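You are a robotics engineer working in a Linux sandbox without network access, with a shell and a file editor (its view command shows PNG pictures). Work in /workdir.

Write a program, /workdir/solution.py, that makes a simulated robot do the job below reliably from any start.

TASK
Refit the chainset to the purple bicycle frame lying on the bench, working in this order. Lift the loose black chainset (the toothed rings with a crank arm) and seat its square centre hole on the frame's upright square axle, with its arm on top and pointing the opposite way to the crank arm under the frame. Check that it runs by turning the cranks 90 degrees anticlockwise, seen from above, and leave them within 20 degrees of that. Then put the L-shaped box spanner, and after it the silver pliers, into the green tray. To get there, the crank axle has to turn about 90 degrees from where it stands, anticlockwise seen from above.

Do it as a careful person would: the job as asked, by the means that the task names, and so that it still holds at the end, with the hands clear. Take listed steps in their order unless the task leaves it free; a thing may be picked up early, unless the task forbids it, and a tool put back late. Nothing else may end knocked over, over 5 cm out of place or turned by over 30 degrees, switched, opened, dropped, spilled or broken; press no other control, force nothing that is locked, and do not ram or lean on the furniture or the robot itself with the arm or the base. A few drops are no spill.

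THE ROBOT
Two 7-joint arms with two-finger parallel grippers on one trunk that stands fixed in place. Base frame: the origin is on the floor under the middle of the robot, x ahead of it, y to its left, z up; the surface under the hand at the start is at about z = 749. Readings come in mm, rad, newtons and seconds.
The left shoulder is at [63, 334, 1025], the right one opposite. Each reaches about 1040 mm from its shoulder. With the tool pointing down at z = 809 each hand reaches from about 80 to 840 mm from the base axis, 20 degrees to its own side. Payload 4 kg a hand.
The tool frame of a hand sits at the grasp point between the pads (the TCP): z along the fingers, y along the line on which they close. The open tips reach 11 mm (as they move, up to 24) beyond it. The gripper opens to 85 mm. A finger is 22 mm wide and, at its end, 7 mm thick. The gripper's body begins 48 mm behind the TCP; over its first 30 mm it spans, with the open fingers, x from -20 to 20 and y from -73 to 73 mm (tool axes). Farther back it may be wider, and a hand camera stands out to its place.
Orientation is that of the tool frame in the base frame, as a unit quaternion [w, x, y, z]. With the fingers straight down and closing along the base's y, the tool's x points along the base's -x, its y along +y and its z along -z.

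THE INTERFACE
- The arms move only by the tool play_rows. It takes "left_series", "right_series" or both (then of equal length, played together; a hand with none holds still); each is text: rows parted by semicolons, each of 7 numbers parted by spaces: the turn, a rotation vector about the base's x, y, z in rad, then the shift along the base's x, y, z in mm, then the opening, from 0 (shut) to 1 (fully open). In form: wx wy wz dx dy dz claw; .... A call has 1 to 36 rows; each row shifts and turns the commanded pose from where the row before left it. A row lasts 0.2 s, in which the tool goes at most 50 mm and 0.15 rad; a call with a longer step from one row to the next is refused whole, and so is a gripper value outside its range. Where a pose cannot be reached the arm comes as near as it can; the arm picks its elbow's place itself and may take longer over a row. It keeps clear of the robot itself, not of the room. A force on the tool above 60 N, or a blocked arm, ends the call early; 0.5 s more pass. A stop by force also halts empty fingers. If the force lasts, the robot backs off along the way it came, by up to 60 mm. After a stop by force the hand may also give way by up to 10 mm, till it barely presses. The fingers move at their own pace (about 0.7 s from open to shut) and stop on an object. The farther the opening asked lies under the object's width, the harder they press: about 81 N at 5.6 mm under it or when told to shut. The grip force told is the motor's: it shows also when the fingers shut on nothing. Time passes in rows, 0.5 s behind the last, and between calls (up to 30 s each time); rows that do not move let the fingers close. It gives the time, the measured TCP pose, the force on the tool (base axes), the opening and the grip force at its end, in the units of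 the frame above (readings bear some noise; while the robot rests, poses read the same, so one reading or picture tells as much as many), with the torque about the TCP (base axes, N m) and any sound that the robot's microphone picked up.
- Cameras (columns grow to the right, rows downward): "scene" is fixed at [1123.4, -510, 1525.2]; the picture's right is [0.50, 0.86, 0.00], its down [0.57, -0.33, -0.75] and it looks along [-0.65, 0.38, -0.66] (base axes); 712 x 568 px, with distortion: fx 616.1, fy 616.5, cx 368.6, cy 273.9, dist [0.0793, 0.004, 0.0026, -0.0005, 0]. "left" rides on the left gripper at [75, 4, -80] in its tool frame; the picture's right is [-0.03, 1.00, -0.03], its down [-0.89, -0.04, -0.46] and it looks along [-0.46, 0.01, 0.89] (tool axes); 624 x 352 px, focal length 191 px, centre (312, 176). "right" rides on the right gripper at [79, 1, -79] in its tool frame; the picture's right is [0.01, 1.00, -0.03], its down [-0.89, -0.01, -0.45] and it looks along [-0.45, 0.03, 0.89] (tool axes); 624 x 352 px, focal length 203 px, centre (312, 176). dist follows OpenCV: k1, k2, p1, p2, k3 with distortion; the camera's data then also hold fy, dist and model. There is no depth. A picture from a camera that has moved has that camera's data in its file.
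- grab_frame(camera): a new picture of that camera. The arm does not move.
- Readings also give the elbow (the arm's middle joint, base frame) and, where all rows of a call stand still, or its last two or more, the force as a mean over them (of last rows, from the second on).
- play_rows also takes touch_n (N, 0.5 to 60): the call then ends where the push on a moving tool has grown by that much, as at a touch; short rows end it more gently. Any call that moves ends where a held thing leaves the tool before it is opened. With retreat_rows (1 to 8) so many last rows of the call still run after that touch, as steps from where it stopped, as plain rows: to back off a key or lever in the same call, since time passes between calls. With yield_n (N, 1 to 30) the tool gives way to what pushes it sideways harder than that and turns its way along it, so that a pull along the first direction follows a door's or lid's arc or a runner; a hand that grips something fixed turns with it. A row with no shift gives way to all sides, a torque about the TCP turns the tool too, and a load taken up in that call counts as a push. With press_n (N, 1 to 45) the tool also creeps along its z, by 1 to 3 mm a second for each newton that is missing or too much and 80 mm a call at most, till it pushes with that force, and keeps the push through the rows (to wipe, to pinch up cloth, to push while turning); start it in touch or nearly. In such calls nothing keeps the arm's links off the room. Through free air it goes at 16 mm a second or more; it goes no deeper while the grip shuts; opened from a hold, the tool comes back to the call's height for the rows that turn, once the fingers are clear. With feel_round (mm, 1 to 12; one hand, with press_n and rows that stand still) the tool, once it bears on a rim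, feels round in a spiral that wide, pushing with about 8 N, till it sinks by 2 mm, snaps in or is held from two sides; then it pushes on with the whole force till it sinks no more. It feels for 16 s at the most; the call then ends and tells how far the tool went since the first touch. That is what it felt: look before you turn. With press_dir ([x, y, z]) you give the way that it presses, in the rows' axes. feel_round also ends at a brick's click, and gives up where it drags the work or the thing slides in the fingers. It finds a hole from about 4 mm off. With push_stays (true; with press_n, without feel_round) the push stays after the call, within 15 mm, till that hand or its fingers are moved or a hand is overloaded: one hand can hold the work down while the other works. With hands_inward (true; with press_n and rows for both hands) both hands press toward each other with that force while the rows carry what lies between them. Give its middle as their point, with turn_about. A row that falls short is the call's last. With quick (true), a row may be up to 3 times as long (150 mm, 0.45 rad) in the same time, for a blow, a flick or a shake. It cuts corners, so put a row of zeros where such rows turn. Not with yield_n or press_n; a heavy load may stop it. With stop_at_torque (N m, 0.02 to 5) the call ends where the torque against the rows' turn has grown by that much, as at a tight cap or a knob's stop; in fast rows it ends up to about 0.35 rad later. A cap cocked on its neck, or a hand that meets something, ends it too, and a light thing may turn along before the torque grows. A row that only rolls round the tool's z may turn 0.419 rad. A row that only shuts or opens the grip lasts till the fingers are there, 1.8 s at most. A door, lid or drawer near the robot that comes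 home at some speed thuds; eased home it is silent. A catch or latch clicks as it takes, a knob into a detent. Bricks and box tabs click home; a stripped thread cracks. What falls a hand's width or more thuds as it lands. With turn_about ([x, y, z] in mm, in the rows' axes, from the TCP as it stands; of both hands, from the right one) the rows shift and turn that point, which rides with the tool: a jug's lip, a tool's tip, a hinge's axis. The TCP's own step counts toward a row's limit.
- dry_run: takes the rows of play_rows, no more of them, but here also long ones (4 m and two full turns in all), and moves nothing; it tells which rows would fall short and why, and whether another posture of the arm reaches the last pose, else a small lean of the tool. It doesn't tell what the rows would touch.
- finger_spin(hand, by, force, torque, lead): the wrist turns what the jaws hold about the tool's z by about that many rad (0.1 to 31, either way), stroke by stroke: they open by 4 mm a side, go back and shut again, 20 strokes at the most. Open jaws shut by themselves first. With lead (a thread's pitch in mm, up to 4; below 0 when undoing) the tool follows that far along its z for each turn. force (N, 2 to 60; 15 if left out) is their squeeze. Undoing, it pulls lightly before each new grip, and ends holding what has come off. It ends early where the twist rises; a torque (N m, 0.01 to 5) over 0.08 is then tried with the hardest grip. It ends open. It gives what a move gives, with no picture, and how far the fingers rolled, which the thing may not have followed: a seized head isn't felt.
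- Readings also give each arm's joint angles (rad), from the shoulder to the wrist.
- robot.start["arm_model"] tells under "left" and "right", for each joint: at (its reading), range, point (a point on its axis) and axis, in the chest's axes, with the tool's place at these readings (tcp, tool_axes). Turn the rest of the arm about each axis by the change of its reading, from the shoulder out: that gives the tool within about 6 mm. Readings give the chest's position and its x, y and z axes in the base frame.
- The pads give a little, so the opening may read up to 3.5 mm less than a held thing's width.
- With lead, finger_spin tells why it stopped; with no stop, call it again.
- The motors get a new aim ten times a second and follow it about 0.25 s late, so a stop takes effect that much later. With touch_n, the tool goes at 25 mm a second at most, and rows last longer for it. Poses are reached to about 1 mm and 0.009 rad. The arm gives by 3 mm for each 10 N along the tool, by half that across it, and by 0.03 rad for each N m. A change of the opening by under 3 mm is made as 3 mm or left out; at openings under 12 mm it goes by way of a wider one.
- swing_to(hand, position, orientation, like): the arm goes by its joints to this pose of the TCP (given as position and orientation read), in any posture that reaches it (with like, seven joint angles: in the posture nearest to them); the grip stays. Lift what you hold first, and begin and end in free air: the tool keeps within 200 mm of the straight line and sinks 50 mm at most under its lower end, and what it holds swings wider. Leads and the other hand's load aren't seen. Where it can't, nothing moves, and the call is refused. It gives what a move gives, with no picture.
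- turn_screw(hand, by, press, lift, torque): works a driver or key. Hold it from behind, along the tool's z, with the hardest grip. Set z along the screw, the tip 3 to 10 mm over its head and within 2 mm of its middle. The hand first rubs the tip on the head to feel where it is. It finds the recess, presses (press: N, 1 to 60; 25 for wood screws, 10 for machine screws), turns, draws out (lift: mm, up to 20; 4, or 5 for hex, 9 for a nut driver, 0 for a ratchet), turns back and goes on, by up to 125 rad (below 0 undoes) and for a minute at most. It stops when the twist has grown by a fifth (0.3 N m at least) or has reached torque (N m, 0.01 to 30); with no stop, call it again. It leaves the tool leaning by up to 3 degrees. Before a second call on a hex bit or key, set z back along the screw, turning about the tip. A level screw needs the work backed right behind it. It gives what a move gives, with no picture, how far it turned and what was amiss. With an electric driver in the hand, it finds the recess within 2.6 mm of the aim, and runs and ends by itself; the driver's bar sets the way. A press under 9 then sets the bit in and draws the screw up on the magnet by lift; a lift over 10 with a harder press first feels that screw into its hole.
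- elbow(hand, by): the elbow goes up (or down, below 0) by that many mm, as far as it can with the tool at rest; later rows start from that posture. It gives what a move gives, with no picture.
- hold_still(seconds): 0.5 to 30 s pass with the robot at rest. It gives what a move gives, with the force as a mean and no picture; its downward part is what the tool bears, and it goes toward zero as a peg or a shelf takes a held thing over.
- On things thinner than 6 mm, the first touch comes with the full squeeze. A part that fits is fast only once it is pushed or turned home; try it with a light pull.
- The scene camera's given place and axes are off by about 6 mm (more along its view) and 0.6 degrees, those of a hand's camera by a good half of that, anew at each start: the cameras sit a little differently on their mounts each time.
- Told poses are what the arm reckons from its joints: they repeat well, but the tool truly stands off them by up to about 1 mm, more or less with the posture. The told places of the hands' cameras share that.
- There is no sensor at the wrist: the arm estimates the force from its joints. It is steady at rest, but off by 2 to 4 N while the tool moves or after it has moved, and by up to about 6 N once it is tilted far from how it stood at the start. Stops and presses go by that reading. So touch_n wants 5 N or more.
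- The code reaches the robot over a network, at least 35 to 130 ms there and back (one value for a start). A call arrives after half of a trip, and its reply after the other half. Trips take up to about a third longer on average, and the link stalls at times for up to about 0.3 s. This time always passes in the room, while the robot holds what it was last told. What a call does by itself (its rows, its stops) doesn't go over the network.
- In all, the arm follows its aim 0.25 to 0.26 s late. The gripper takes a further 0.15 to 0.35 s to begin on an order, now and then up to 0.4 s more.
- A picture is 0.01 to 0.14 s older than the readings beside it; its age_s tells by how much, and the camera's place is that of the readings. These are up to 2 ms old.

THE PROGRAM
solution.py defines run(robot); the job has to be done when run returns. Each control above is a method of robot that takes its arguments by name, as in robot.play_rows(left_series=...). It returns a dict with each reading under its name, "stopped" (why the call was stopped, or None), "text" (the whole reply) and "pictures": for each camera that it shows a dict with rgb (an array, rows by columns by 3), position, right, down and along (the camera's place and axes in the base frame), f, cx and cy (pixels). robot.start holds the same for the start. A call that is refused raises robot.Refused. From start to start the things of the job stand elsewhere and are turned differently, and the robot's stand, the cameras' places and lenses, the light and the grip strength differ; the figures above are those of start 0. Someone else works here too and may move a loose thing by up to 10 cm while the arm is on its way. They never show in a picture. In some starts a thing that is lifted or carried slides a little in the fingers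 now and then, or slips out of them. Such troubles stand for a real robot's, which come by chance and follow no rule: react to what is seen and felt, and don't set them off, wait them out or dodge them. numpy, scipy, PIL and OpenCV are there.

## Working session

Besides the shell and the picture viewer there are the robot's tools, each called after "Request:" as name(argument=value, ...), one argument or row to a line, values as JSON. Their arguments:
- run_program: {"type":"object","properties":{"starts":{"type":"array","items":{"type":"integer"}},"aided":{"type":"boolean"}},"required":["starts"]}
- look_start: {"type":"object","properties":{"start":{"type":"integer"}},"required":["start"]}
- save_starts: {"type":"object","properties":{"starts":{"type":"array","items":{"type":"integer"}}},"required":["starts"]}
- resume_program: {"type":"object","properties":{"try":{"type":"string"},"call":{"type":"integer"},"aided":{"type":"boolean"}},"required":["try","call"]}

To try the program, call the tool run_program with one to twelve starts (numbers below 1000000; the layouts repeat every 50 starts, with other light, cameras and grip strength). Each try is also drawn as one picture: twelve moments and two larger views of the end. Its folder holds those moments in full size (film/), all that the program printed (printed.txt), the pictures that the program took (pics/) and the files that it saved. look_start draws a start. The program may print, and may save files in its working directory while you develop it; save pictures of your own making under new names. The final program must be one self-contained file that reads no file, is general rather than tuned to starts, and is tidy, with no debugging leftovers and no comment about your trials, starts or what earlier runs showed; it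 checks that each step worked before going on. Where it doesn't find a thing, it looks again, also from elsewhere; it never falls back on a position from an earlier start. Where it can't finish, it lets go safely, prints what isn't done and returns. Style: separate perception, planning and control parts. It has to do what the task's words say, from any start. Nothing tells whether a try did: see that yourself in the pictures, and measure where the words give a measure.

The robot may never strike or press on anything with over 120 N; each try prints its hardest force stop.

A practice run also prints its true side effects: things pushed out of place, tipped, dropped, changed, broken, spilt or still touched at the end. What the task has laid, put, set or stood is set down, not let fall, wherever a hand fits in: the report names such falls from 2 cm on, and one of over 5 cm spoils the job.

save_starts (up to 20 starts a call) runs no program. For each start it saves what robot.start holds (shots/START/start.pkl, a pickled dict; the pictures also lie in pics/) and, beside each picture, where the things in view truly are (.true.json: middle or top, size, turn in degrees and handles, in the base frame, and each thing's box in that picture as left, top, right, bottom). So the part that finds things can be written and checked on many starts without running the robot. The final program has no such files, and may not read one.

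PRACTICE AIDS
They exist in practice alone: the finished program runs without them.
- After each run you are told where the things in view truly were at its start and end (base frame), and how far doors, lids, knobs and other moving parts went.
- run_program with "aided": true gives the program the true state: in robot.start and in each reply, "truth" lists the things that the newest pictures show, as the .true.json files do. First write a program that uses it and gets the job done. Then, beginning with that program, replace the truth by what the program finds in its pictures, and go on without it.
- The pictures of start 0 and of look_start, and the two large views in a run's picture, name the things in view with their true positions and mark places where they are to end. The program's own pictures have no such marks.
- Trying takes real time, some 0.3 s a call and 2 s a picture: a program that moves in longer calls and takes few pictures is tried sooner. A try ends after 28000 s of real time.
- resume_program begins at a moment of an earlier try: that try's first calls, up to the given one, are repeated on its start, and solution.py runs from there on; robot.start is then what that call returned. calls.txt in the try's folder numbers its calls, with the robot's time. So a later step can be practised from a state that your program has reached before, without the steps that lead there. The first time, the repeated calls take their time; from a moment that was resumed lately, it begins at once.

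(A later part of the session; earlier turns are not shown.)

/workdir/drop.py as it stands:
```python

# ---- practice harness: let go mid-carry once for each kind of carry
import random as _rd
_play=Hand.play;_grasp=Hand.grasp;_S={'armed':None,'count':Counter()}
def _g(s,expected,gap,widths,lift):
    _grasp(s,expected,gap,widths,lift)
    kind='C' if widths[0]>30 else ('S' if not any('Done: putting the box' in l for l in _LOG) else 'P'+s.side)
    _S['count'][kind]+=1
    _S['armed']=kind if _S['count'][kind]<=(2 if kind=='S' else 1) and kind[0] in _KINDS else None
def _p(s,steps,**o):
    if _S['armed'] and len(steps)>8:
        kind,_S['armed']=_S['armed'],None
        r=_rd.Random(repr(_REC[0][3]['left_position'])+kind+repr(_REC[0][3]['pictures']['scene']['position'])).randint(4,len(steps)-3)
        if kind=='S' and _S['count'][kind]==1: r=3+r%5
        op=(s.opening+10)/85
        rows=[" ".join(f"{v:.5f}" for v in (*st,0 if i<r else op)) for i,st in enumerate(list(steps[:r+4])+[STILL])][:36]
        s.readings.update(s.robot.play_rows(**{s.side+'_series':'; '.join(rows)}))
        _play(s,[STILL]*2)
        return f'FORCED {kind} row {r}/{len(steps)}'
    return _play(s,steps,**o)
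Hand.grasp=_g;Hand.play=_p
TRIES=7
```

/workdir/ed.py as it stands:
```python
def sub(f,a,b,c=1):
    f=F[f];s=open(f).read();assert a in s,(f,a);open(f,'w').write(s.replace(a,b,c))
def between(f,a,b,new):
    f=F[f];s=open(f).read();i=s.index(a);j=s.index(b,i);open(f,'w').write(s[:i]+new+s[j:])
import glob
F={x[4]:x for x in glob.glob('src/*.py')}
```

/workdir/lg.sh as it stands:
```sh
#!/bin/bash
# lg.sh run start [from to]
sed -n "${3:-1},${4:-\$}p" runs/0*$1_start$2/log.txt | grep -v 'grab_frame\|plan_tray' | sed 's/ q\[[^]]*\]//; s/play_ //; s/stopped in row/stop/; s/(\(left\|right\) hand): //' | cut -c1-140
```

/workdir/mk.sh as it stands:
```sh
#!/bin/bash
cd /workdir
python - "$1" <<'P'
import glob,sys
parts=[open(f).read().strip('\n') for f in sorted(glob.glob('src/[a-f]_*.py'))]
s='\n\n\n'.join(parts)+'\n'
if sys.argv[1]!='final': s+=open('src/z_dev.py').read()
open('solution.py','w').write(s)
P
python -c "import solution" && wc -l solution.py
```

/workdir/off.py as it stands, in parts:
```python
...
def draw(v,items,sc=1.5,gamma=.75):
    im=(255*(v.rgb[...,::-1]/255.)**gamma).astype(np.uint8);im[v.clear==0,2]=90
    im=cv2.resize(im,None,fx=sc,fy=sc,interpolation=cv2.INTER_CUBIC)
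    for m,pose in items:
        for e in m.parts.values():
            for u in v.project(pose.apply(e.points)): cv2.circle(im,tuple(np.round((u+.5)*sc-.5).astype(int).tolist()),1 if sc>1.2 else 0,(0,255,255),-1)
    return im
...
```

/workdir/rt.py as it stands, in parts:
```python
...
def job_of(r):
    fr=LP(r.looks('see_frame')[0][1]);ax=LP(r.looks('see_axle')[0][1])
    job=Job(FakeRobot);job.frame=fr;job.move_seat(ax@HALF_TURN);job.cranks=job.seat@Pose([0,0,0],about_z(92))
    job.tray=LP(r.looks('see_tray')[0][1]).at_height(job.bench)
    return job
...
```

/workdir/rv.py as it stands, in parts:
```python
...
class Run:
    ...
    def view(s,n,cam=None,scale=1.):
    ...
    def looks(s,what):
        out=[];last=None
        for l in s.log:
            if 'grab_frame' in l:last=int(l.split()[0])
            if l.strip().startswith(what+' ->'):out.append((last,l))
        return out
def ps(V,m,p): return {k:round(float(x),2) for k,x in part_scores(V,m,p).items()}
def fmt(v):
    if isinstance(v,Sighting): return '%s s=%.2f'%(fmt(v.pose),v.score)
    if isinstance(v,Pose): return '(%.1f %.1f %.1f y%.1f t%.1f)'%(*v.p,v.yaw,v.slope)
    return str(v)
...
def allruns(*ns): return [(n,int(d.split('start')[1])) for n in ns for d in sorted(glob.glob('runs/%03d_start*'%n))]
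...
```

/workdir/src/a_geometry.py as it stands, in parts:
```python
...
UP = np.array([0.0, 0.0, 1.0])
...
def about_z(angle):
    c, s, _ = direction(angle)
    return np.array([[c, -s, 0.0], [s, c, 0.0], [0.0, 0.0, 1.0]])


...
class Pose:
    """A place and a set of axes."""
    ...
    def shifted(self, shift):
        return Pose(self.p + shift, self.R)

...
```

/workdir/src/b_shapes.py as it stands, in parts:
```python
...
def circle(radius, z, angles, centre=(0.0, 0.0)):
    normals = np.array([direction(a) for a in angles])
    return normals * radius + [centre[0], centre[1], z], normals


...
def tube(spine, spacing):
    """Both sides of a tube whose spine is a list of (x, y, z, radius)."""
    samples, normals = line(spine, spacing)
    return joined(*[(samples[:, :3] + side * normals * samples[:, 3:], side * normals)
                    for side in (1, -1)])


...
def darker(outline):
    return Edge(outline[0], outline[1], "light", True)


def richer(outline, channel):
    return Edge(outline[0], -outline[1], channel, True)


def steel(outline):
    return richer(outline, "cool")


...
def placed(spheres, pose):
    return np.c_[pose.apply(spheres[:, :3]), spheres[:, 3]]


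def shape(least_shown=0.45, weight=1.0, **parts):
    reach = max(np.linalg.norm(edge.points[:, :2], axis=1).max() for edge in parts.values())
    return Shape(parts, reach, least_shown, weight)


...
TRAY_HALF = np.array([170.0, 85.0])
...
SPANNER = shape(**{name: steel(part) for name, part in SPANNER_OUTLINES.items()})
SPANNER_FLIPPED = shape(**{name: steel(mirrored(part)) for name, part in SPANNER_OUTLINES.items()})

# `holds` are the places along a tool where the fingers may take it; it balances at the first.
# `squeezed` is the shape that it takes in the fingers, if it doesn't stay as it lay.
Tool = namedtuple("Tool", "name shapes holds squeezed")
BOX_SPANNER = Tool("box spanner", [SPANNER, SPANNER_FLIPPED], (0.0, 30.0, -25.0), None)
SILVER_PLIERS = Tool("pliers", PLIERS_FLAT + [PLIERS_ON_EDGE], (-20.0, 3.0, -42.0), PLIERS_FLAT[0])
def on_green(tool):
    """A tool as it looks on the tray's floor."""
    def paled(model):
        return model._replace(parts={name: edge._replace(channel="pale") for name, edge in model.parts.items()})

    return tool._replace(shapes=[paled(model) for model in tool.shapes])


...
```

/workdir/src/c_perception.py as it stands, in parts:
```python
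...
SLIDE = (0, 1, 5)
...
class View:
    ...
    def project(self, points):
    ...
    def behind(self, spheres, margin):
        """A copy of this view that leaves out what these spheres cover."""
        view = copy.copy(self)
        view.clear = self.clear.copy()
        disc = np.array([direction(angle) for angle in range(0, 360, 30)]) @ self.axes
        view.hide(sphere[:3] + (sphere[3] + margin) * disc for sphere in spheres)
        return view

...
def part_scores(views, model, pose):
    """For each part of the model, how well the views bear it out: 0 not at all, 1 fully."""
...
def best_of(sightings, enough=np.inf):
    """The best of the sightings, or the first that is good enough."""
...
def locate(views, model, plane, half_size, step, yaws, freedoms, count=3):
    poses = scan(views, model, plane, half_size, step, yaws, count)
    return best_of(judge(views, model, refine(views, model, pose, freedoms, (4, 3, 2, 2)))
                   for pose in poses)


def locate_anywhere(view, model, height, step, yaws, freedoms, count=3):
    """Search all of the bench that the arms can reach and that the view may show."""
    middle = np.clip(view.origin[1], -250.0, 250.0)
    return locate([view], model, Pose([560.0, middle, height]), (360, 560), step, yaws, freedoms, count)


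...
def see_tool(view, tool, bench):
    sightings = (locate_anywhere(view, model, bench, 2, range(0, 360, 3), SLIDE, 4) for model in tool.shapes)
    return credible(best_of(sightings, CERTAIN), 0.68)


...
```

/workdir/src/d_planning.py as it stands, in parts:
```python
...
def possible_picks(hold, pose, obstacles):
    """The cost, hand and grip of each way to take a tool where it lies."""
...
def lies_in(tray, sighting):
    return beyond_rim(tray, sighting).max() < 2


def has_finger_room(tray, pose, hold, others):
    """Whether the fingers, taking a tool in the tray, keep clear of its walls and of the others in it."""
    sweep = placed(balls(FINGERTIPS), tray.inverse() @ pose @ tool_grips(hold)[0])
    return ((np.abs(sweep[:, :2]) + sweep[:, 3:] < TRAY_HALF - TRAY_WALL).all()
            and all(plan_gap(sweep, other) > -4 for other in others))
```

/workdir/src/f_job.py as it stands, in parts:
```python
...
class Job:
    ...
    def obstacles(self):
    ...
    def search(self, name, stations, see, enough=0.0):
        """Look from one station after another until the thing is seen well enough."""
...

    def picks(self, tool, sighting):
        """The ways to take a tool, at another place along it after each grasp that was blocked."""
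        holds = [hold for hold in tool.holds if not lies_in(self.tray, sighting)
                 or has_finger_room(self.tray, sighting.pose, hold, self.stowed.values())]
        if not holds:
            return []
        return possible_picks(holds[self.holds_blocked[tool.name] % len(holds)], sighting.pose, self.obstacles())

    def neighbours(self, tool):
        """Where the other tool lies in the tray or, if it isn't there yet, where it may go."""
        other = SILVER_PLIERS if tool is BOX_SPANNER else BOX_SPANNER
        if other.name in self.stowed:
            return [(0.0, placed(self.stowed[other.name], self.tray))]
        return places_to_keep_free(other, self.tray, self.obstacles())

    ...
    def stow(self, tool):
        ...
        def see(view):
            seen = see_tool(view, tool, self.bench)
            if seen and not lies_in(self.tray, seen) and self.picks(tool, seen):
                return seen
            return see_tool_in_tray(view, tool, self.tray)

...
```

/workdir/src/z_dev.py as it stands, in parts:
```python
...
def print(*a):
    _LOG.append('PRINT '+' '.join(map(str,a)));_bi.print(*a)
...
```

View /workdir/v/a.png

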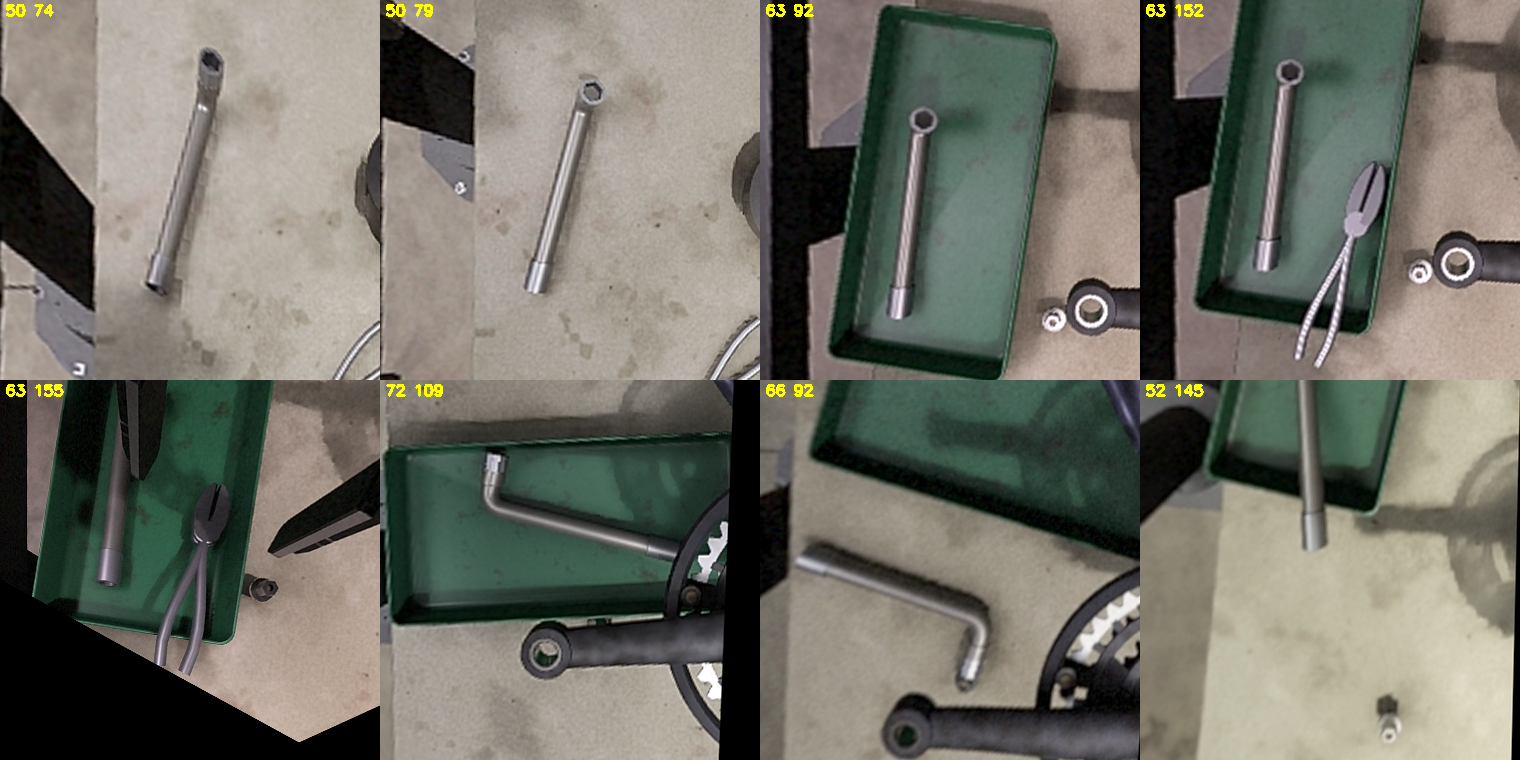

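```bash
cd /workdir && ./lg.sh 24 72 | grep -A22 'row 15/20' | tail -8; for s in 72 66 52; do echo == $s; ./lg.sh 24 $s | grep 'thud\|FORCED\|see_tool -> (\|handover' ; done
```

```text
    see_tool_in_tray -> (535.9 176.8 746.8 y-14.0 t0.0) s=0.96  0.2s
PRINT Done: putting the box spanner into the tray
113 t220 l n5  (540.0 236.0 1130.4 y0.0 t0.5) op85.3 F[0.5, 0.4, -0.7]  
    see_tray -> (542.7 176.0 743.8 y2.2 t0.0) s=0.94  0.2s
    see_tool -> (546.5 -409.8 743.8 y143.0 t0.0) s=0.95  0.5s
116 t224 l n10  (500.4 560.5 1149.4 y-0.1 t0.0) op85.3 F[-0.5, 0.3, -0.1]  
117 t228 r n13  (544.9 -131.2 1074.3 y0.1 t0.2) op85.3 F[-0.1, 0.8, 2.4]  
    see_clutter -> [[ 252. -420.  756.    6.]  [ 252. -408.  0.0s
== 72
    see_tool -> (394.4 -161.5 743.8 y-93.2 t0.0) s=0.73  0.9s
    see_tool -> (436.8 -235.1 743.8 y-96.5 t0.0) s=0.80  0.9s
PRINT Setback: the right arm stopped: FORCED S row 3/20
    see_tool -> (476.7 -245.8 743.8 y-102.1 t0.0) s=0.76  1.0s
PRINT Setback: the right arm stopped: FORCED S row 15/20
    see_tool -> (537.0 177.4 743.8 y-14.0 t0.0) s=0.77  1.0s
    see_tool -> (546.5 -409.8 743.8 y143.0 t0.0) s=0.95  0.5s
    plan_handover_place -> (480.0 -120.0 743.8 y-90.0 t0.0)  0.5s
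126 t246 r n19  (494.5 -160.5 859.4 y66.0 t0.2) op26.6 F[0.1, -1.8, -0.2]  thud
PRINT Setback: the right arm stopped: FORCED Pright row 14/22
    see_tool -> (516.9 -245.1 743.8 y-119.6 t0.0) s=0.95  1.9s
== 66
    see_tool -> (322.5 -183.6 756.4 y-96.4 t0.0) s=0.73  1.0s
PRINT Setback: the left arm stopped: FORCED S row 3/27
    see_tool -> (408.9 -183.1 756.4 y-98.9 t0.0) s=0.84  1.0s
PRINT Setback: the left arm stopped: FORCED S row 20/26
    see_tool -> (442.2 96.2 756.4 y158.9 t0.0) s=0.76  0.9s
    plan_handover_place -> (400.0 -80.0 756.4 y90.0 t0.0)  0.2s
    see_tool -> (439.5 109.0 756.4 y159.3 t0.0) s=0.75  1.0s
    plan_handover_place -> (400.0 -80.0 756.4 y90.0 t0.0)  0.2s
    see_tool -> (395.1 -472.4 756.4 y111.4 t0.0) s=0.92  7.5s
    plan_handover_place -> (420.0 -180.0 756.4 y60.0 t0.0)  0.5s
162 t343 r n9  (406.5 -402.5 872.7 y-83.7 t0.3) op26.9 F[0.2, -0.8, -0.1]  thud
PRINT Setback: the right arm stopped: FORCED Pright row 4/16
    see_tool -> (394.9 -468.9 756.4 y106.5 t0.0) s=0.89  7.2s
    plan_handover_place -> (420.0 -160.0 756.4 y90.0 t0.0)  0.5s
PRINT Setback: the left arm stopped: FORCED Pleft row 4/25
    see_tool -> (412.7 -160.8 756.4 y78.1 t0.0) s=0.90  7.3s
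== 52
    see_tool -> (354.5 -238.1 757.2 y-102.5 t0.0) s=0.82  1.0s
PRINT Setback: the left arm stopped: FORCED S row 3/29
    see_tool -> (441.5 -250.0 757.2 y-108.6 t0.0) s=0.86  1.0s
PRINT Setback: the left arm stopped: FORCED S row 20/28
    see_tool -> (458.5 299.6 757.2 y-86.6 t0.0) s=0.85  1.0s
    see_tool -> (463.5 -415.4 757.2 y80.3 t0.0) s=0.94  0.5s
    plan_handover_place -> (440.0 -220.0 757.2 y-150.0 t0.0)  0.6s
PRINT Setback: the right arm stopped: FORCED Pright row 7/23
    see_tool -> (449.5 -381.5 757.2 y95.7 t0.0) s=0.95  1.9s
    plan_handover_place -> (440.0 -200.0 757.2 y-150.0 t0.0)  0.6s
PRINT Setback: the left arm stopped: FORCED Pleft row 12/33
    see_tool -> (449.8 -86.3 757.2 y171.7 t0.0) s=0.91  7.1s
    see_tool -> (449.0 -85.1 757.2 y169.1 t0.0) s=0.92  2.0s
    see_tool -> (442.1 97.0 757.2 y132.2 t0.0) s=0.93  2.0s
    plan_handover_place -> (440.0 -240.0 757.2 y90.0 t0.0)  0.6s
    plan_handover_place -> (460.0 -40.0 757.2 y-90.0 t0.0)  0.6s
```

```bash
cd /workdir && python3 - <<'E'
from ed import *
sub('b','''
# `holds` are''','''SPANNER_LEG_UP = shape(weight=0.9, shaft=steel(tube([(-62, 0, 11, 7), (80, 0, 11, 7)], 7)),
                       socket=SPANNER.parts["socket"], mouth=steel(circle(11, 60, range(60, 301, 20), (-79, 0))))

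# `holds` are''')
sub('b','[SPANNER, SPANNER_FLIPPED]','[SPANNER, SPANNER_FLIPPED, SPANNER_LEG_UP]')
between('f','    def picks(self','    def neighbours(','''    def picks(self, tool, sighting):
        """The ways to take a tool, at another place along it after each grasp that was blocked."""
        holds = [hold for hold in np.roll(tool.holds, -self.holds_blocked[tool.name])
                 if not lies_in(self.tray, sighting)
                 or has_finger_room(self.tray, sighting.pose, hold, self.stowed.values())]
        return next(filter(None, (possible_picks(hold, sighting.pose, self.obstacles()) for hold in holds)), [])

''')
sub('f','''            seen = see_tool(view, tool, self.bench)
''','''            view = view.behind(np.vstack([self.obstacles(), *[placed(body, self.tray)
                                                              for body in self.stowed.values()]]), 9)
            seen = see_tool(view, tool, self.bench)
''')
E
cat > t18.py <<'E'
from rt import *
from multiprocessing import Pool
def one(a):
    n,s=a;r=Run(n,s);out=[]
    try: job=job_of(r)
    except: return ''
    end=[i for i,l in enumerate(r.log) if 'Done: putting the box' in l or 'NOT done' in l][0];last=max(int(l.split()[0]) for l in r.log[:end] if l[:1].isdigit())
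    for c,l in [x for x in r.looks('see_tool') if x[0]<=last][:10 if n==24 and s in (50,63) else 3]:
        v=r.view(c).behind(job.obstacles(),9)
        ss=[locate_anywhere(v,m,job.bench,2,range(0,360,3),SLIDE,4) for m in BOX_SPANNER.shapes]
        b=best_of(ss[:2]);old=re.search(r's=(\S+)',l)
        t=locate([v],on_green(BOX_SPANNER).shapes[2],job.tray.shifted(3*UP),TRAY_HALF,2,range(0,360,3),SLIDE)
        out.append('%d/%d c%d old %s flat %.2f up %.2f%s tray-up %.2f'%(n,s,c,old and old.group(1),b.score,ss[2].score,fmt(ss[2].pose)+str(ps([v],SPANNER_LEG_UP,ss[2].pose)) if ss[2].score>b.score-.03 and ss[2].score>.55 else '',t.score))
    return '\n'.join(out)
with Pool(8) as p:
    for o in p.map(one,allruns(*map(int,sys.argv[1:]))): print(o)
E
nproc; OMP_NUM_THREADS=1 python3 t18.py 24
```

```text
2
24/50 c57 old 0.84 flat 0.84 up 0.56 tray-up 0.19
24/50 c74 old None flat 0.43 up 0.37 tray-up 0.20
24/50 c76 old None flat 0.65 up 0.61 tray-up 0.39
24/50 c79 old None flat 0.52 up 0.38 tray-up 0.19
24/50 c81 old None flat 0.50 up 0.54 tray-up 0.18
24/50 c83 old None flat 0.51 up 0.52 tray-up 0.07
24/50 c85 old None flat 0.50 up 0.44 tray-up 0.09
24/50 c88 old None flat 0.50 up 0.50 tray-up 0.49
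24/50 c90 old 0.74 flat 0.64 up 0.51 tray-up 0.39
24/50 c95 old None flat 0.43 up 0.47 tray-up 0.19
24/52 c112 old 0.82 flat 0.81 up 0.43 tray-up 0.25
24/52 c129 old 0.86 flat 0.86 up 0.35 tray-up 0.26
24/52 c146 old None flat 0.57 up 0.36 tray-up 0.26
24/54 c60 old 0.88 flat 0.87 up 0.56 tray-up 0.11
24/54 c77 old 0.85 flat 0.82 up 0.55 tray-up 0.11
24/54 c96 old None flat 0.47 up 0.47 tray-up 0.11
24/59 c58 old 0.84 flat 0.84 up 0.48 tray-up 0.20
24/59 c75 old 0.87 flat 0.86 up 0.43 tray-up 0.20
24/59 c92 old 0.84 flat 0.83 up 0.44 tray-up 0.19
24/63 c59 old 0.89 flat 0.89 up 0.43 tray-up 0.51
24/63 c76 old 0.90 flat 0.90 up 0.46 tray-up 0.49
24/63 c93 old None flat 0.65 up 0.43 tray-up 0.37
24/63 c95 old None flat 0.50 up 0.58(341.3 611.4 748.1 y120.9 t0.0){'shaft': 0.63, 'socket': 0.68, 'mouth': 0.63} tray-up 0.51
24/63 c98 old None flat 0.50 up 0.46 tray-up 0.43
24/63 c100 old None flat 0.57 up 0.55 tray-up 0.26
24/63 c102 old None flat 0.69 up 0.57 tray-up 0.37
24/63 c104 old None flat 0.66 up 0.41 tray-up 0.41
24/63 c107 old None flat 0.59 up 0.61(836.6 162.7 748.1 y-50.2 t0.0){'shaft': 0.91, 'socket': 0.76, 'mouth': 0.58} tray-up 0.62
24/63 c109 old None flat 0.57 up 0.63(804.8 209.6 748.1 y128.4 t0.0){'shaft': 0.84, 'socket': 0.75, 'mouth': 0.63} tray-up 0.49
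24/66 c59 old 0.73 flat 0.72 up 0.56 tray-up 0.11
24/66 c76 old 0.84 flat 0.84 up 0.54 tray-up 0.10
24/66 c93 old 0.76 flat 0.81 up 0.55 tray-up 0.11
24/72 c55 old 0.73 flat 0.72 up 0.47 tray-up 0.22
24/72 c72 old 0.80 flat 0.89 up 0.44 tray-up 0.24
24/72 c91 old 0.76 flat 0.88 up 0.52 tray-up 0.23
24/73 c148 old 0.88 flat 0.89 up 0.36 tray-up 0.09
24/73 c165 old 0.86 flat 0.86 up 0.41 tray-up 0.09
24/73 c174 old 0.85 flat 0.87 up 0.40 tray-up 0.09
```

```bash
cd /workdir && cat > t19.py <<'E'
from rt import *
ims=[]
SH=shape(shaft=SPANNER_LEG_UP.parts['shaft'],socket=SPANNER_LEG_UP.parts['socket'])
for s,cs,g,gr in [(50,(74,76,79,81,85),Pose([413,-229,748],about_z(-104)),0),(63,(92,93,95),Pose([324,29,748],about_z(-97)),1)]:
    r=Run(24,s)
    for c in cs:
        v=r.view(c);T=Tool('',[SH,SPANNER_LEG_UP],0,0);T=on_green(T) if gr else T
        p=locate([v],T.shapes[0],g,(30,30),2,range(-9,10,3),SLIDE).pose
        q=locate([v],T.shapes[1],g,(30,30),2,range(-9,10,3),SLIDE)
        print(s,c,fmt(p),ps([v],T.shapes[1],p),fmt(q))
        u=v.project(p.p);im=draw(v,[(SPANNER_LEG_UP,p)],3);x,y=(u*3).astype(int);im=cv2.copyMakeBorder(im,200,200,200,200,0)[y:y+400,x:x+400];ims.append(im)
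cv2.imwrite('v/a.png',np.vstack([np.hstack(ims[:4]),np.hstack(ims[4:])]))
E
python3 t19.py
```

```text
50 74 (407.2 -216.1 748.0 y-105.0 t0.0) {'shaft': 0.83, 'socket': 0.91, 'mouth': -0.34} (433.6 -227.0 748.0 y-100.9 t0.0) s=0.33
50 76 (405.0 -222.3 748.0 y-104.6 t0.0) {'shaft': 0.75, 'socket': 0.9, 'mouth': -0.17} (441.6 -216.5 748.0 y-95.5 t0.0) s=0.25
50 79 (405.7 -218.6 748.0 y-104.9 t0.0) {'shaft': 0.93, 'socket': 0.94, 'mouth': -0.2} (433.0 -222.8 748.0 y-99.5 t0.0) s=0.34
50 81 (404.0 -213.3 748.0 y-102.3 t0.0) {'shaft': 0.91, 'socket': 0.92, 'mouth': 0.0} (404.0 -213.3 748.0 y-102.3 t0.0) s=0.33
50 85 (405.0 -224.4 748.0 y-104.7 t0.0) {'shaft': 0.94, 'socket': 0.92, 'mouth': 0.13} (404.7 -225.8 748.0 y-105.0 t0.0) s=0.44
63 92 (317.6 37.0 748.0 y-97.4 t0.0) {'shaft': 0.99, 'socket': 0.94, 'mouth': 0.19} (317.6 37.0 748.0 y-97.4 t0.0) s=0.45
63 93 (325.1 39.7 748.0 y-96.1 t0.0) {'shaft': 0.98, 'socket': 0.95, 'mouth': -0.18} (349.2 8.8 748.0 y-92.7 t0.0) s=0.37
63 95 (316.9 35.9 748.0 y-97.5 t0.0) {'shaft': 0.99, 'socket': 0.93, 'mouth': 0.18} (316.9 35.9 748.0 y-97.5 t0.0) s=0.46
```

View /workdir/v/a.png

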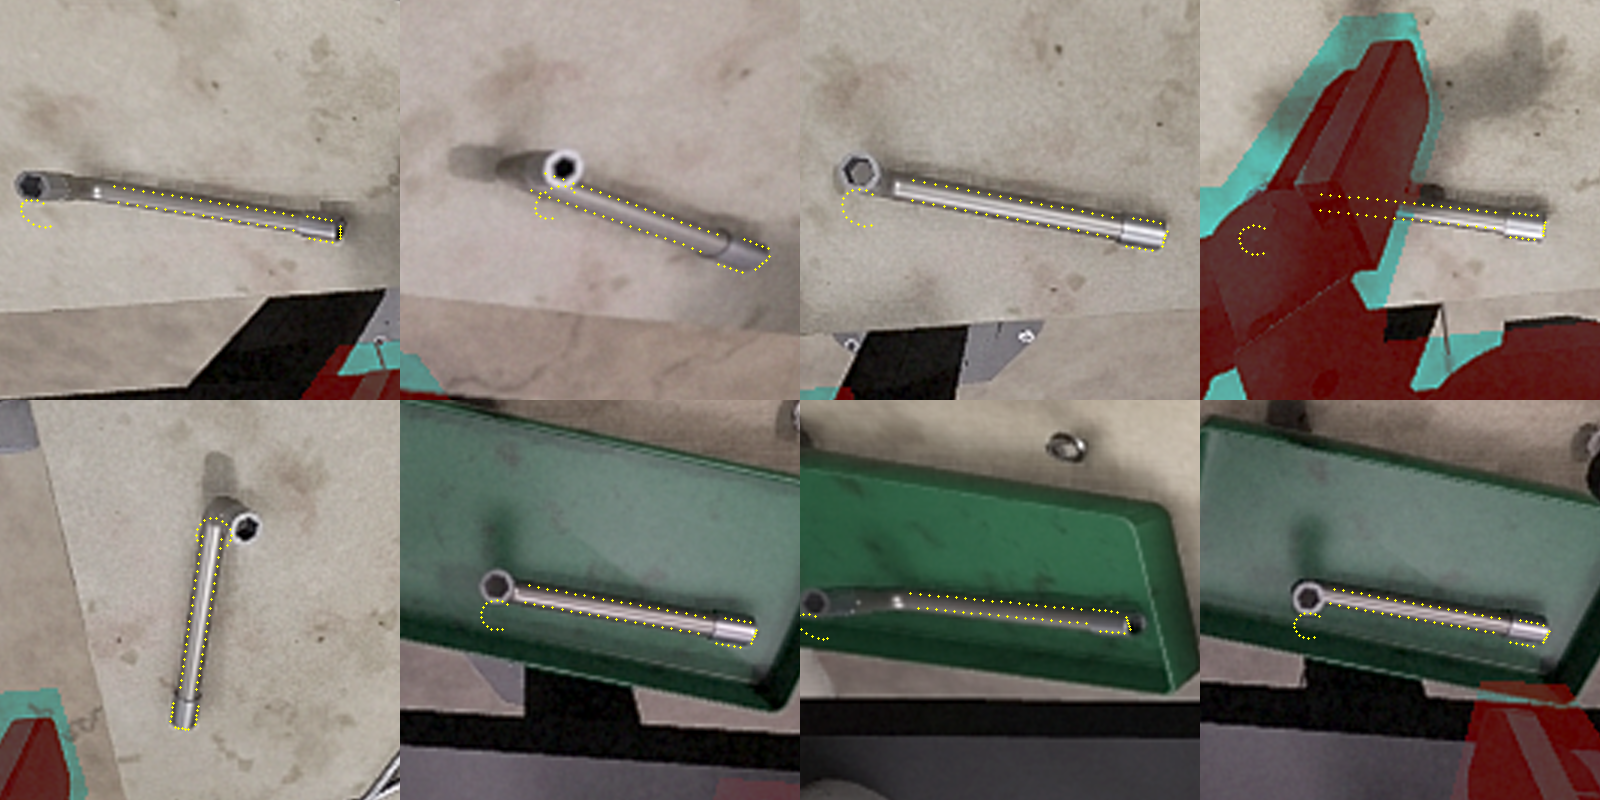

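```bash
cd /workdir && cat > t20.py <<'E'
from rt import *
SH=shape(shaft=SPANNER_LEG_UP.parts['shaft'],socket=SPANNER_LEG_UP.parts['socket']);D=[]
for s,cs,g,gr in [(50,(74,76,79,85),Pose([413,-229,748],about_z(-104)),0),(63,(92,93,95),Pose([324,29,748],about_z(-97)),1)]:
    r=Run(24,s)
    for c in cs:
        v=r.view(c);T=Tool('',[SH],0,0);T=on_green(T) if gr else T
        D.append((v,locate([v],T.shapes[0],g,(30,30),2,range(-9,10,3),SLIDE).pose,gr))
for name,mk in [('outer',lambda x,y,z,r,gr:richer(circle(r+3,z,range(60,301,20),(x,y)),'pale' if gr else 'cool')),('hole',lambda x,y,z,r,gr:darker(circle(r,z,range(0,360,30),(x,y))))]:
  res=[]
  for x,y,z,r in itertools.product(range(-86,-73,2),list(range(-26,-13,2))+list(range(14,27,2)),range(52,69,4),(7,8.5)):
    sc=[part_scores([v],shape(m=mk(x,y,z,r,gr)),p)['m'] for v,p,gr in D];res.append((np.mean(sc),x,y,z,r,np.round(sc,2).tolist()))
  for a in sorted(res)[-3:]: print(name,a)
E
python3 t20.py
```

```text
outer (np.float64(0.9002222543234354), -84, 16, 52, 8.5, [0.93, 0.82, 0.89, 0.85, 0.97, 0.91, 0.94])
outer (np.float64(0.9117379869733538), -82, 18, 52, 8.5, [0.92, 0.84, 0.93, 0.9, 0.98, 0.83, 0.98])
outer (np.float64(0.9168820957561116), -84, 18, 52, 8.5, [0.93, 0.87, 0.92, 0.92, 0.98, 0.83, 0.98])
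hole (np.float64(0.8978170099712555), -84, 20, 52, 8.5, [0.93, 0.97, 0.97, 0.98, 0.95, 0.51, 0.97])
hole (np.float64(0.8997869832175118), -84, 18, 52, 7, [0.94, 0.97, 0.92, 0.9, 0.99, 0.59, 0.99])
hole (np.float64(0.9148325465974353), -82, 18, 52, 7, [0.92, 0.97, 0.91, 0.93, 0.99, 0.71, 0.98])
```

```bash
cd /workdir && python3 - <<'E'
from ed import *
between('b','SPANNER_LEG_UP =','# `holds` are','''SPANNER_LEG_UP = [shape(weight=0.92, shaft=steel(tube([(-58, 0, 11, 7), (80, 0, 11, 7)], 7)),
                        socket=SPANNER.parts["socket"], leg=steel(circle(11.5, 52, range(60, 301, 20), (-83, lean))),
                        mouth=darker(circle(7.5, 52, range(0, 360, 30), (-83, lean)))) for lean in (18, -18)]

''')
sub('b','[SPANNER, SPANNER_FLIPPED, SPANNER_LEG_UP]','[SPANNER, SPANNER_FLIPPED, *SPANNER_LEG_UP]')
s=open('t18.py').read()
s=s.replace("b=best_of(ss[:2]);","b=best_of(ss[:2]);ss[2]=best_of(ss[2:]);").replace("ps([v],SPANNER_LEG_UP,","ps([v],ss[2].shape,").replace("Pool(8)","Pool(2)")
open('t18.py','w').write(s)
E
OMP_NUM_THREADS=1 python3 t18.py 24 16 18 > /tmp/o.txt; grep '24/50\|24/63' /tmp/o.txt; grep -v '24/50\|24/63' /tmp/o.txt | awk '{printf "%s:%s/%s/%s  ",$1,$4,$6,substr($8,1,4)}'
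```

```text
24/50 c57 old 0.84 flat 0.84 up 0.46 tray-up 0.23
24/50 c74 old None flat 0.43 up 0.80(406.0 -214.2 744.8 y-105.0 t0.0){'shaft': 0.83, 'socket': 0.92, 'leg': 0.92, 'mouth': 0.92} tray-up 0.21
24/50 c76 old None flat 0.65 up 0.76(404.4 -223.3 744.8 y-104.9 t0.0){'shaft': 0.76, 'socket': 0.89, 'leg': 0.87, 'mouth': 0.97} tray-up 0.23
24/50 c79 old None flat 0.52 up 0.86(404.8 -217.9 744.8 y-104.9 t0.0){'shaft': 0.94, 'socket': 0.94, 'leg': 0.93, 'mouth': 0.94} tray-up 0.27
24/50 c81 old None flat 0.50 up 0.40 tray-up 0.12
24/50 c83 old None flat 0.51 up 0.73(411.5 -207.1 744.8 y-104.3 t0.0){'shaft': 0.76, 'socket': 0.75, 'leg': 0.85, 'mouth': 0.94} tray-up 0.05
24/50 c85 old None flat 0.50 up 0.84(405.5 -224.1 744.8 y-105.5 t0.0){'shaft': 0.94, 'socket': 0.9, 'leg': 0.93, 'mouth': 0.97} tray-up 0.07
24/50 c88 old None flat 0.50 up 0.55(402.1 -230.6 744.8 y-105.2 t0.0){'shaft': 0.81, 'socket': 0.87, 'leg': 0.45, 'mouth': 0.7} tray-up 0.26
24/50 c90 old 0.74 flat 0.64 up 0.80(406.1 -221.4 744.8 y-104.2 t0.0){'shaft': 0.83, 'socket': 0.9, 'leg': 0.88, 'mouth': 0.97} tray-up 0.31
24/50 c95 old None flat 0.43 up 0.81(406.2 -214.0 744.8 y-104.8 t0.0){'shaft': 0.83, 'socket': 0.93, 'leg': 0.92, 'mouth': 0.95} tray-up 0.15
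24/63 c59 old 0.89 flat 0.89 up 0.44 tray-up 0.33
24/63 c76 old 0.90 flat 0.90 up 0.46 tray-up 0.30
24/63 c93 old None flat 0.65 up 0.73(318.4 39.1 748.1 y-97.0 t0.0){'shaft': 0.8, 'socket': 0.75, 'leg': 0.95, 'mouth': 0.79} tray-up 0.35
24/63 c95 old None flat 0.50 up 0.51 tray-up 0.88
24/63 c98 old None flat 0.50 up 0.83(317.6 39.7 748.1 y-96.3 t0.0){'shaft': 0.87, 'socket': 0.93, 'leg': 0.95, 'mouth': 0.91} tray-up 0.74
24/63 c100 old None flat 0.57 up 0.52 tray-up 0.20
24/63 c102 old None flat 0.69 up 0.52 tray-up 0.26
24/63 c104 old None flat 0.66 up 0.39 tray-up 0.26
24/63 c107 old None flat 0.59 up 0.54 tray-up 0.84
24/63 c109 old None flat 0.57 up 0.62(763.9 260.5 748.1 y-50.4 t0.0){'shaft': 0.97, 'socket': 0.66, 'leg': 0.58, 'mouth': 0.72} tray-up 0.45
24/52:0.82/0.81/0.48  24/52:0.86/0.86/0.38  24/52:None/0.57/0.47  24/54:0.88/0.87/0.51  24/54:0.85/0.82/0.50  24/54:None/0.47/0.48  24/59:0.84/0.84/0.57  24/59:0.87/0.86/0.50  24/59:0.84/0.83/0.59  24/66:0.73/0.72/0.59  24/66:0.84/0.84/0.53  24/66:0.76/0.81/0.60  24/72:0.73/0.72/0.43  24/72:0.80/0.89/0.53  24/72:0.76/0.88/0.54  24/73:0.88/0.89/0.48  24/73:0.86/0.86/0.45  24/73:0.85/0.87/0.42  16/16:0.88/0.87/0.58  16/17:0.75/0.73/0.49  16/17:0.86/0.87/0.45  16/18:0.70/0.70/0.48  16/19:0.71/0.76/0.47  16/20:0.87/0.87/0.48  16/21:0.84/0.84/0.42  16/22:0.80/0.80/0.41  16/23:0.86/0.85/0.57  16/24:0.86/0.86/0.55  16/25:0.74/0.74/0.53  16/61:0.81/0.84/0.57  16/65:None/0.63/0.46  16/65:0.73/0.75/0.44  18/26:0.84/0.83/0.45  18/27:0.85/0.84/0.40  18/28:0.88/0.87/0.59  18/30:0.71/0.69/0.59  18/31:0.78/0.76/0.56  18/32:0.86/0.86/0.42  18/33:0.69/0.69/0.52  18/34:0.86/0.86/0.39  ://  18/36:0.88/0.89/0.51  18/38:0.83/0.83/0.47  18/39:0.76/0.76/0.61  18/39:0.90/0.90/0.50  
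```

```bash
cd /workdir && ./mk.sh; cat drop.py >> solution.py; echo "_KINDS='S'" >> solution.py; python3 -c "import solution"
```

```text
1630 solution.py
```

Request:
run_program(
  starts=[50,73,63,72],
  aided=true,
)

```text
start 50: the program ran to its end; ended at 276 s after 150 calls; force stops 0; side effects: none; picture: runs/025_start50/film.png
truly, at the start (base frame, mm): crank axle middle [691.0, 46.0, 816.0], turned to 0.3 degrees (shut 0.0, open 360.0); box spanner middle [356.0, -220.0, 762.0], turned -94.0 degrees; tool tray middle [400.0, 300.0, 769.0], turned 100.0 degrees; pliers middle [551.0, -436.0, 754.0], turned 141.0 degrees; crank bolt middle [512.0, 17.0, 761.0], turned -86.0 degrees; chainset middle [628.0, -167.0, 823.0], turned -75.0 degrees; pliers handle middle [549.0, -444.0, 754.0], turned to -0.0 degrees (shut -6.0, open 32.0); duct tape middle [646.0, -235.0, 773.0], turned -75.0 degrees; swing arm middle [697.0, 328.0, 852.0], turned to -0.0 degrees (shut 0.0, open 4.0)
truly, at the end (base frame, mm): crank axle middle [731.0, 90.0, 816.0], turned to 94.3 degrees (shut 0.0, open 360.0); box spanner middle [394.0, 282.0, 766.0], turned -81.0 degrees; tool tray middle [400.0, 300.0, 769.0], turned 101.0 degrees; pliers middle [551.0, -436.0, 754.0], turned 141.0 degrees; derailleur cage middle [484.0, 580.0, 875.0], turned to -0.0 degrees (shut 0.0, open 70.0); crank bolt middle [512.0, 17.0, 761.0], turned -86.0 degrees; chainset middle [650.0, 83.0, 933.0], turned 5.0 degrees; swing arm middle [697.0, 328.0, 852.0], turned to -0.0 degrees (shut 0.0, open 4.0)
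truly, parts that move: crank axle turns from 0 (shut) to 360 (open) degrees: 0.3 at the start, 0.3 to 94.3 on the way, 94.3 at the end; pliers handle turns from -6 (shut) to 32 (open) degrees: -0 at the start, -0 to -0 on the way, -0 at the end; swing arm turns from 0 (shut) to 4 (open) degrees: -0 at the start, -0 to -0 on the way, -0 at the end; pedal platform turns from 0 (shut) to 360 (open) degrees: 0 at the start, 0 to 0 on the way, 0 at the end; spare pedal platform turns from 0 (shut) to 360 (open) degrees: 0 at the start, 0 to 0 on the way, 0 at the end; derailleur cage turns from 0 (shut) to 70 (open) degrees: -0 at the start, -0 to -0 on the way, -0 at the end; ninth length of chain turns from -100 (shut) to 100 (open) degrees: -0 at the start, -0 to -0 on the way, -0 at the end; tenth length of chain turns from -100 (shut) to 100 (open) degrees: -0 at the start, -0 to -0 on the way, -0 at the end
Done: getting the arms ready
Done: seating the chainset
Done: turning the cranks
Setback: the left arm stopped: FORCED S row 4/24
Setback: the box spanner is no longer where it was seen
Setback: the left arm stopped: FORCED S row 21/26
Setback: the right arm fell short of its goal
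Setback: the right arm fell short of its goal
Setback: the right arm fell short of its goal
Setback: the right arm fell short of its goal
NOT done: putting the box spanner into the tray
NOT done: putting the pliers into the tray
Setback: the right arm fell short of its goal
Setback: the right arm fell short of its goal
Setback: the right arm fell short of its goal
Setback: the right arm fell short of its goal
Setback: the right arm fell short of its goal
Setback: the right arm fell short of its goal
Setback: the right arm fell short of its goal

start 73: the program ran to its end; ended at 328 s after 144 calls; force stops 0; side effects: none; picture: runs/025_start73/film.png
truly, at the start (base frame, mm): crank axle middle [663.0, -49.0, 808.0], turned to 4.5 degrees (shut 0.0, open 360.0); box spanner middle [295.0, -288.0, 753.0], turned -101.0 degrees; tool tray middle [553.0, 158.0, 761.0], turned -3.0 degrees; pliers middle [353.0, -468.0, 746.0], turned -84.0 degrees; chainset middle [563.0, -246.0, 814.0], turned -101.0 degrees; duct tape middle [543.0, -323.0, 765.0], turned -104.0 degrees; pliers handle middle [361.0, -464.0, 746.0], turned to -0.0 degrees (shut -6.0, open 32.0); swing arm middle [700.0, 231.0, 844.0], turned to -0.0 degrees (shut 0.0, open 4.0); crank bolt middle [461.0, -63.0, 752.0], turned -92.0 degrees
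truly, at the end (base frame, mm): crank axle middle [705.0, -9.0, 808.0], turned to 96.6 degrees (shut 0.0, open 360.0); box spanner middle [507.0, 118.0, 757.0], turned -12.0 degrees; tool tray middle [553.0, 158.0, 761.0], turned -3.0 degrees; derailleur cage middle [519.0, 506.0, 867.0], turned to -0.0 degrees (shut 0.0, open 70.0)
truly, parts that move: crank axle turns from 0 (shut) to 360 (open) degrees: 4.5 at the start, 4.5 to 96.7 on the way, 96.6 at the end; pliers handle turns from -6 (shut) to 32 (open) degrees: -0 at the start, -6 to -0 on the way, -6 at the end; swing arm turns from 0 (shut) to 4 (open) degrees: -0 at the start, -0 to -0 on the way, -0 at the end; derailleur cage turns from 0 (shut) to 70 (open) degrees: -0 at the start, -0 to -0 on the way, -0 at the end; ninth length of chain turns from -100 (shut) to 100 (open) degrees: -0 at the start, -0 to -0 on the way, -0 at the end; tenth length of chain turns from -100 (shut) to 100 (open) degrees: -0 at the start, -0 to -0 on the way, -0 at the end; eighth length of chain turns from -100 (shut) to 100 (open) degrees: 0 at the start, 0 to 0 on the way, 0 at the end; eleventh length of chain turns from -100 (shut) to 100 (open) degrees: 0 at the start, 0 to 0 on the way, 0 at the end
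Done: getting the arms ready
Done: seating the chainset
Done: turning the cranks
Setback: the left arm stopped: FORCED S row 4/27
Setback: the left arm stopped: FORCED S row 21/25
Setback: the box spanner is no longer where it was seen
Done: putting the box spanner into the tray
Done: putting the pliers into the tray

start 63: the program ran to its end; ended at 292 s after 129 calls; force stops 0; side effects: none; picture: runs/025_start63/film.png
truly, at the start (base frame, mm): crank axle middle [667.0, -49.0, 814.0], turned to 4.5 degrees (shut 0.0, open 360.0); box spanner middle [299.0, -288.0, 759.0], turned -100.0 degrees; tool tray middle [356.0, 48.0, 766.0], turned -99.0 degrees; pliers middle [439.0, -524.0, 751.0], turned -71.0 degrees; chainset middle [567.0, -258.0, 820.0], turned -99.0 degrees; duct tape middle [557.0, -324.0, 770.0], turned -95.0 degrees; pliers handle middle [445.0, -517.0, 751.0], turned to -0.0 degrees (shut -6.0, open 32.0); crank bolt middle [459.0, -80.0, 758.0], turned -92.0 degrees
truly, at the end (base frame, mm): crank axle middle [709.0, -9.0, 813.0], turned to 95.7 degrees (shut 0.0, open 360.0); box spanner middle [353.0, 90.0, 763.0], turned -100.0 degrees; tool tray middle [356.0, 48.0, 766.0], turned -99.0 degrees; pliers middle [379.0, 13.0, 755.0], turned -8.0 degrees; derailleur cage middle [522.0, 506.0, 872.0], turned to -0.0 degrees (shut 0.0, open 70.0); bearing cone middle [643.0, -707.0, 752.0], turned -53.0 degrees
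truly, parts that move: crank axle turns from 0 (shut) to 360 (open) degrees: 4.5 at the start, 4.3 to 95.7 on the way, 95.7 at the end; pliers handle turns from -6 (shut) to 32 (open) degrees: -0 at the start, -6 to -0 on the way, -6 at the end; swing arm turns from 0 (shut) to 4 (open) degrees: -0 at the start, -0 to -0 on the way, -0 at the end; derailleur cage turns from 0 (shut) to 70 (open) degrees: -0 at the start, -0 to -0 on the way, -0 at the end; ninth length of chain turns from -100 (shut) to 100 (open) degrees: -0 at the start, -0 to -0 on the way, -0 at the end; tenth length of chain turns from -100 (shut) to 100 (open) degrees: -0 at the start, -0 to -0 on the way, -0 at the end; eighth length of chain turns from -100 (shut) to 100 (open) degrees: 0 at the start, 0 to 0 on the way, 0 at the end; spanner jaw slides from 0 (shut) to 43 (open) mm: 9.7 at the start, 9.7 to 9.7 on the way, 9.7 at the end
Done: getting the arms ready
Done: seating the chainset
Done: turning the cranks
Setback: the left arm stopped: FORCED S row 3/19
Setback: the left arm stopped: FORCED S row 15/18
Done: putting the box spanner into the tray
Done: putting the pliers into the tray

start 72: the program ran to its end; ended at 510 s after 199 calls; force stops 0; side effects: crank bolt tipped; crank bolt was pushed out of place; box spanner was dropped, not set down; box spanner was let fall 8 cm into its place; picture: runs/025_start72/film.png
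truly, at the start (base frame, mm): crank axle middle [733.0, 101.0, 812.0], turned to 4.4 degrees (shut 0.0, open 360.0); box spanner middle [406.0, -187.0, 757.0], turned -92.0 degrees; tool tray middle [541.0, 180.0, 765.0], turned -178.0 degrees; pliers middle [568.0, -433.0, 750.0], turned 58.0 degrees; chainset middle [646.0, -124.0, 818.0], turned -101.0 degrees; crank bolt middle [549.0, 51.0, 756.0], turned -84.0 degrees; duct tape middle [643.0, -187.0, 769.0], turned -99.0 degrees
truly, at the end (base frame, mm): crank axle middle [769.0, 146.0, 812.0], turned to 96.2 degrees (shut 0.0, open 360.0); box spanner middle [530.0, 67.0, 761.0], turned -29.0 degrees; tool tray middle [541.0, 179.0, 765.0], turned -178.0 degrees; pliers middle [568.0, -433.0, 750.0], turned 58.0 degrees; spare pedal middle [449.0, -655.0, 756.0], turned -2.0 degrees; swing arm middle [732.0, 383.0, 848.0], turned to -0.0 degrees (shut 0.0, open 4.0); pedal middle [595.0, -670.0, 756.0], turned -46.0 degrees; pliers handle middle [559.0, -432.0, 750.0], turned to -0.0 degrees (shut -6.0, open 32.0); pedal platform middle [555.0, -708.0, 756.0], turned to 0.0 degrees (shut 0.0, open 360.0); spare pedal platform middle [447.0, -711.0, 756.0], turned to 0.0 degrees (shut 0.0, open 360.0)
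truly, parts that move: crank axle turns from 0 (shut) to 360 (open) degrees: 4.4 at the start, 4.4 to 96.2 on the way, 96.2 at the end; pliers handle turns from -6 (shut) to 32 (open) degrees: -0 at the start, -0 to -0 on the way, -0 at the end; pedal platform turns from 0 (shut) to 360 (open) degrees: 0 at the start, 0 to 0 on the way, 0 at the end; spare pedal platform turns from 0 (shut) to 360 (open) degrees: 0 at the start, 0 to 0 on the way, 0 at the end; swing arm turns from 0 (shut) to 4 (open) degrees: -0 at the start, -0 to -0 on the way, -0 at the end; eighth length of chain turns from -100 (shut) to 100 (open) degrees: 0 at the start, 0 to 0 on the way, 0 at the end; ninth length of chain turns from -100 (shut) to 100 (open) degrees: -0 at the start, -0 to -0 on the way, -0 at the end; twelfth length of chain turns from -100 (shut) to 100 (open) degrees: 0 at the start, 0 to 0 on the way, 0 at the end
Done: getting the arms ready
Done: seating the chainset
Done: turning the cranks
Setback: the right arm stopped: FORCED S row 3/19
Setback: the right arm stopped: FORCED S row 15/20
Setback: the box spanner is nowhere to be seen
Setback: the box spanner is nowhere to be seen
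Setback: the box spanner is nowhere to be seen
Setback: the box spanner is nowhere to be seen
Setback: the box spanner is nowhere to be seen
NOT done: putting the box spanner into the tray
NOT done: putting the pliers into the tray
```

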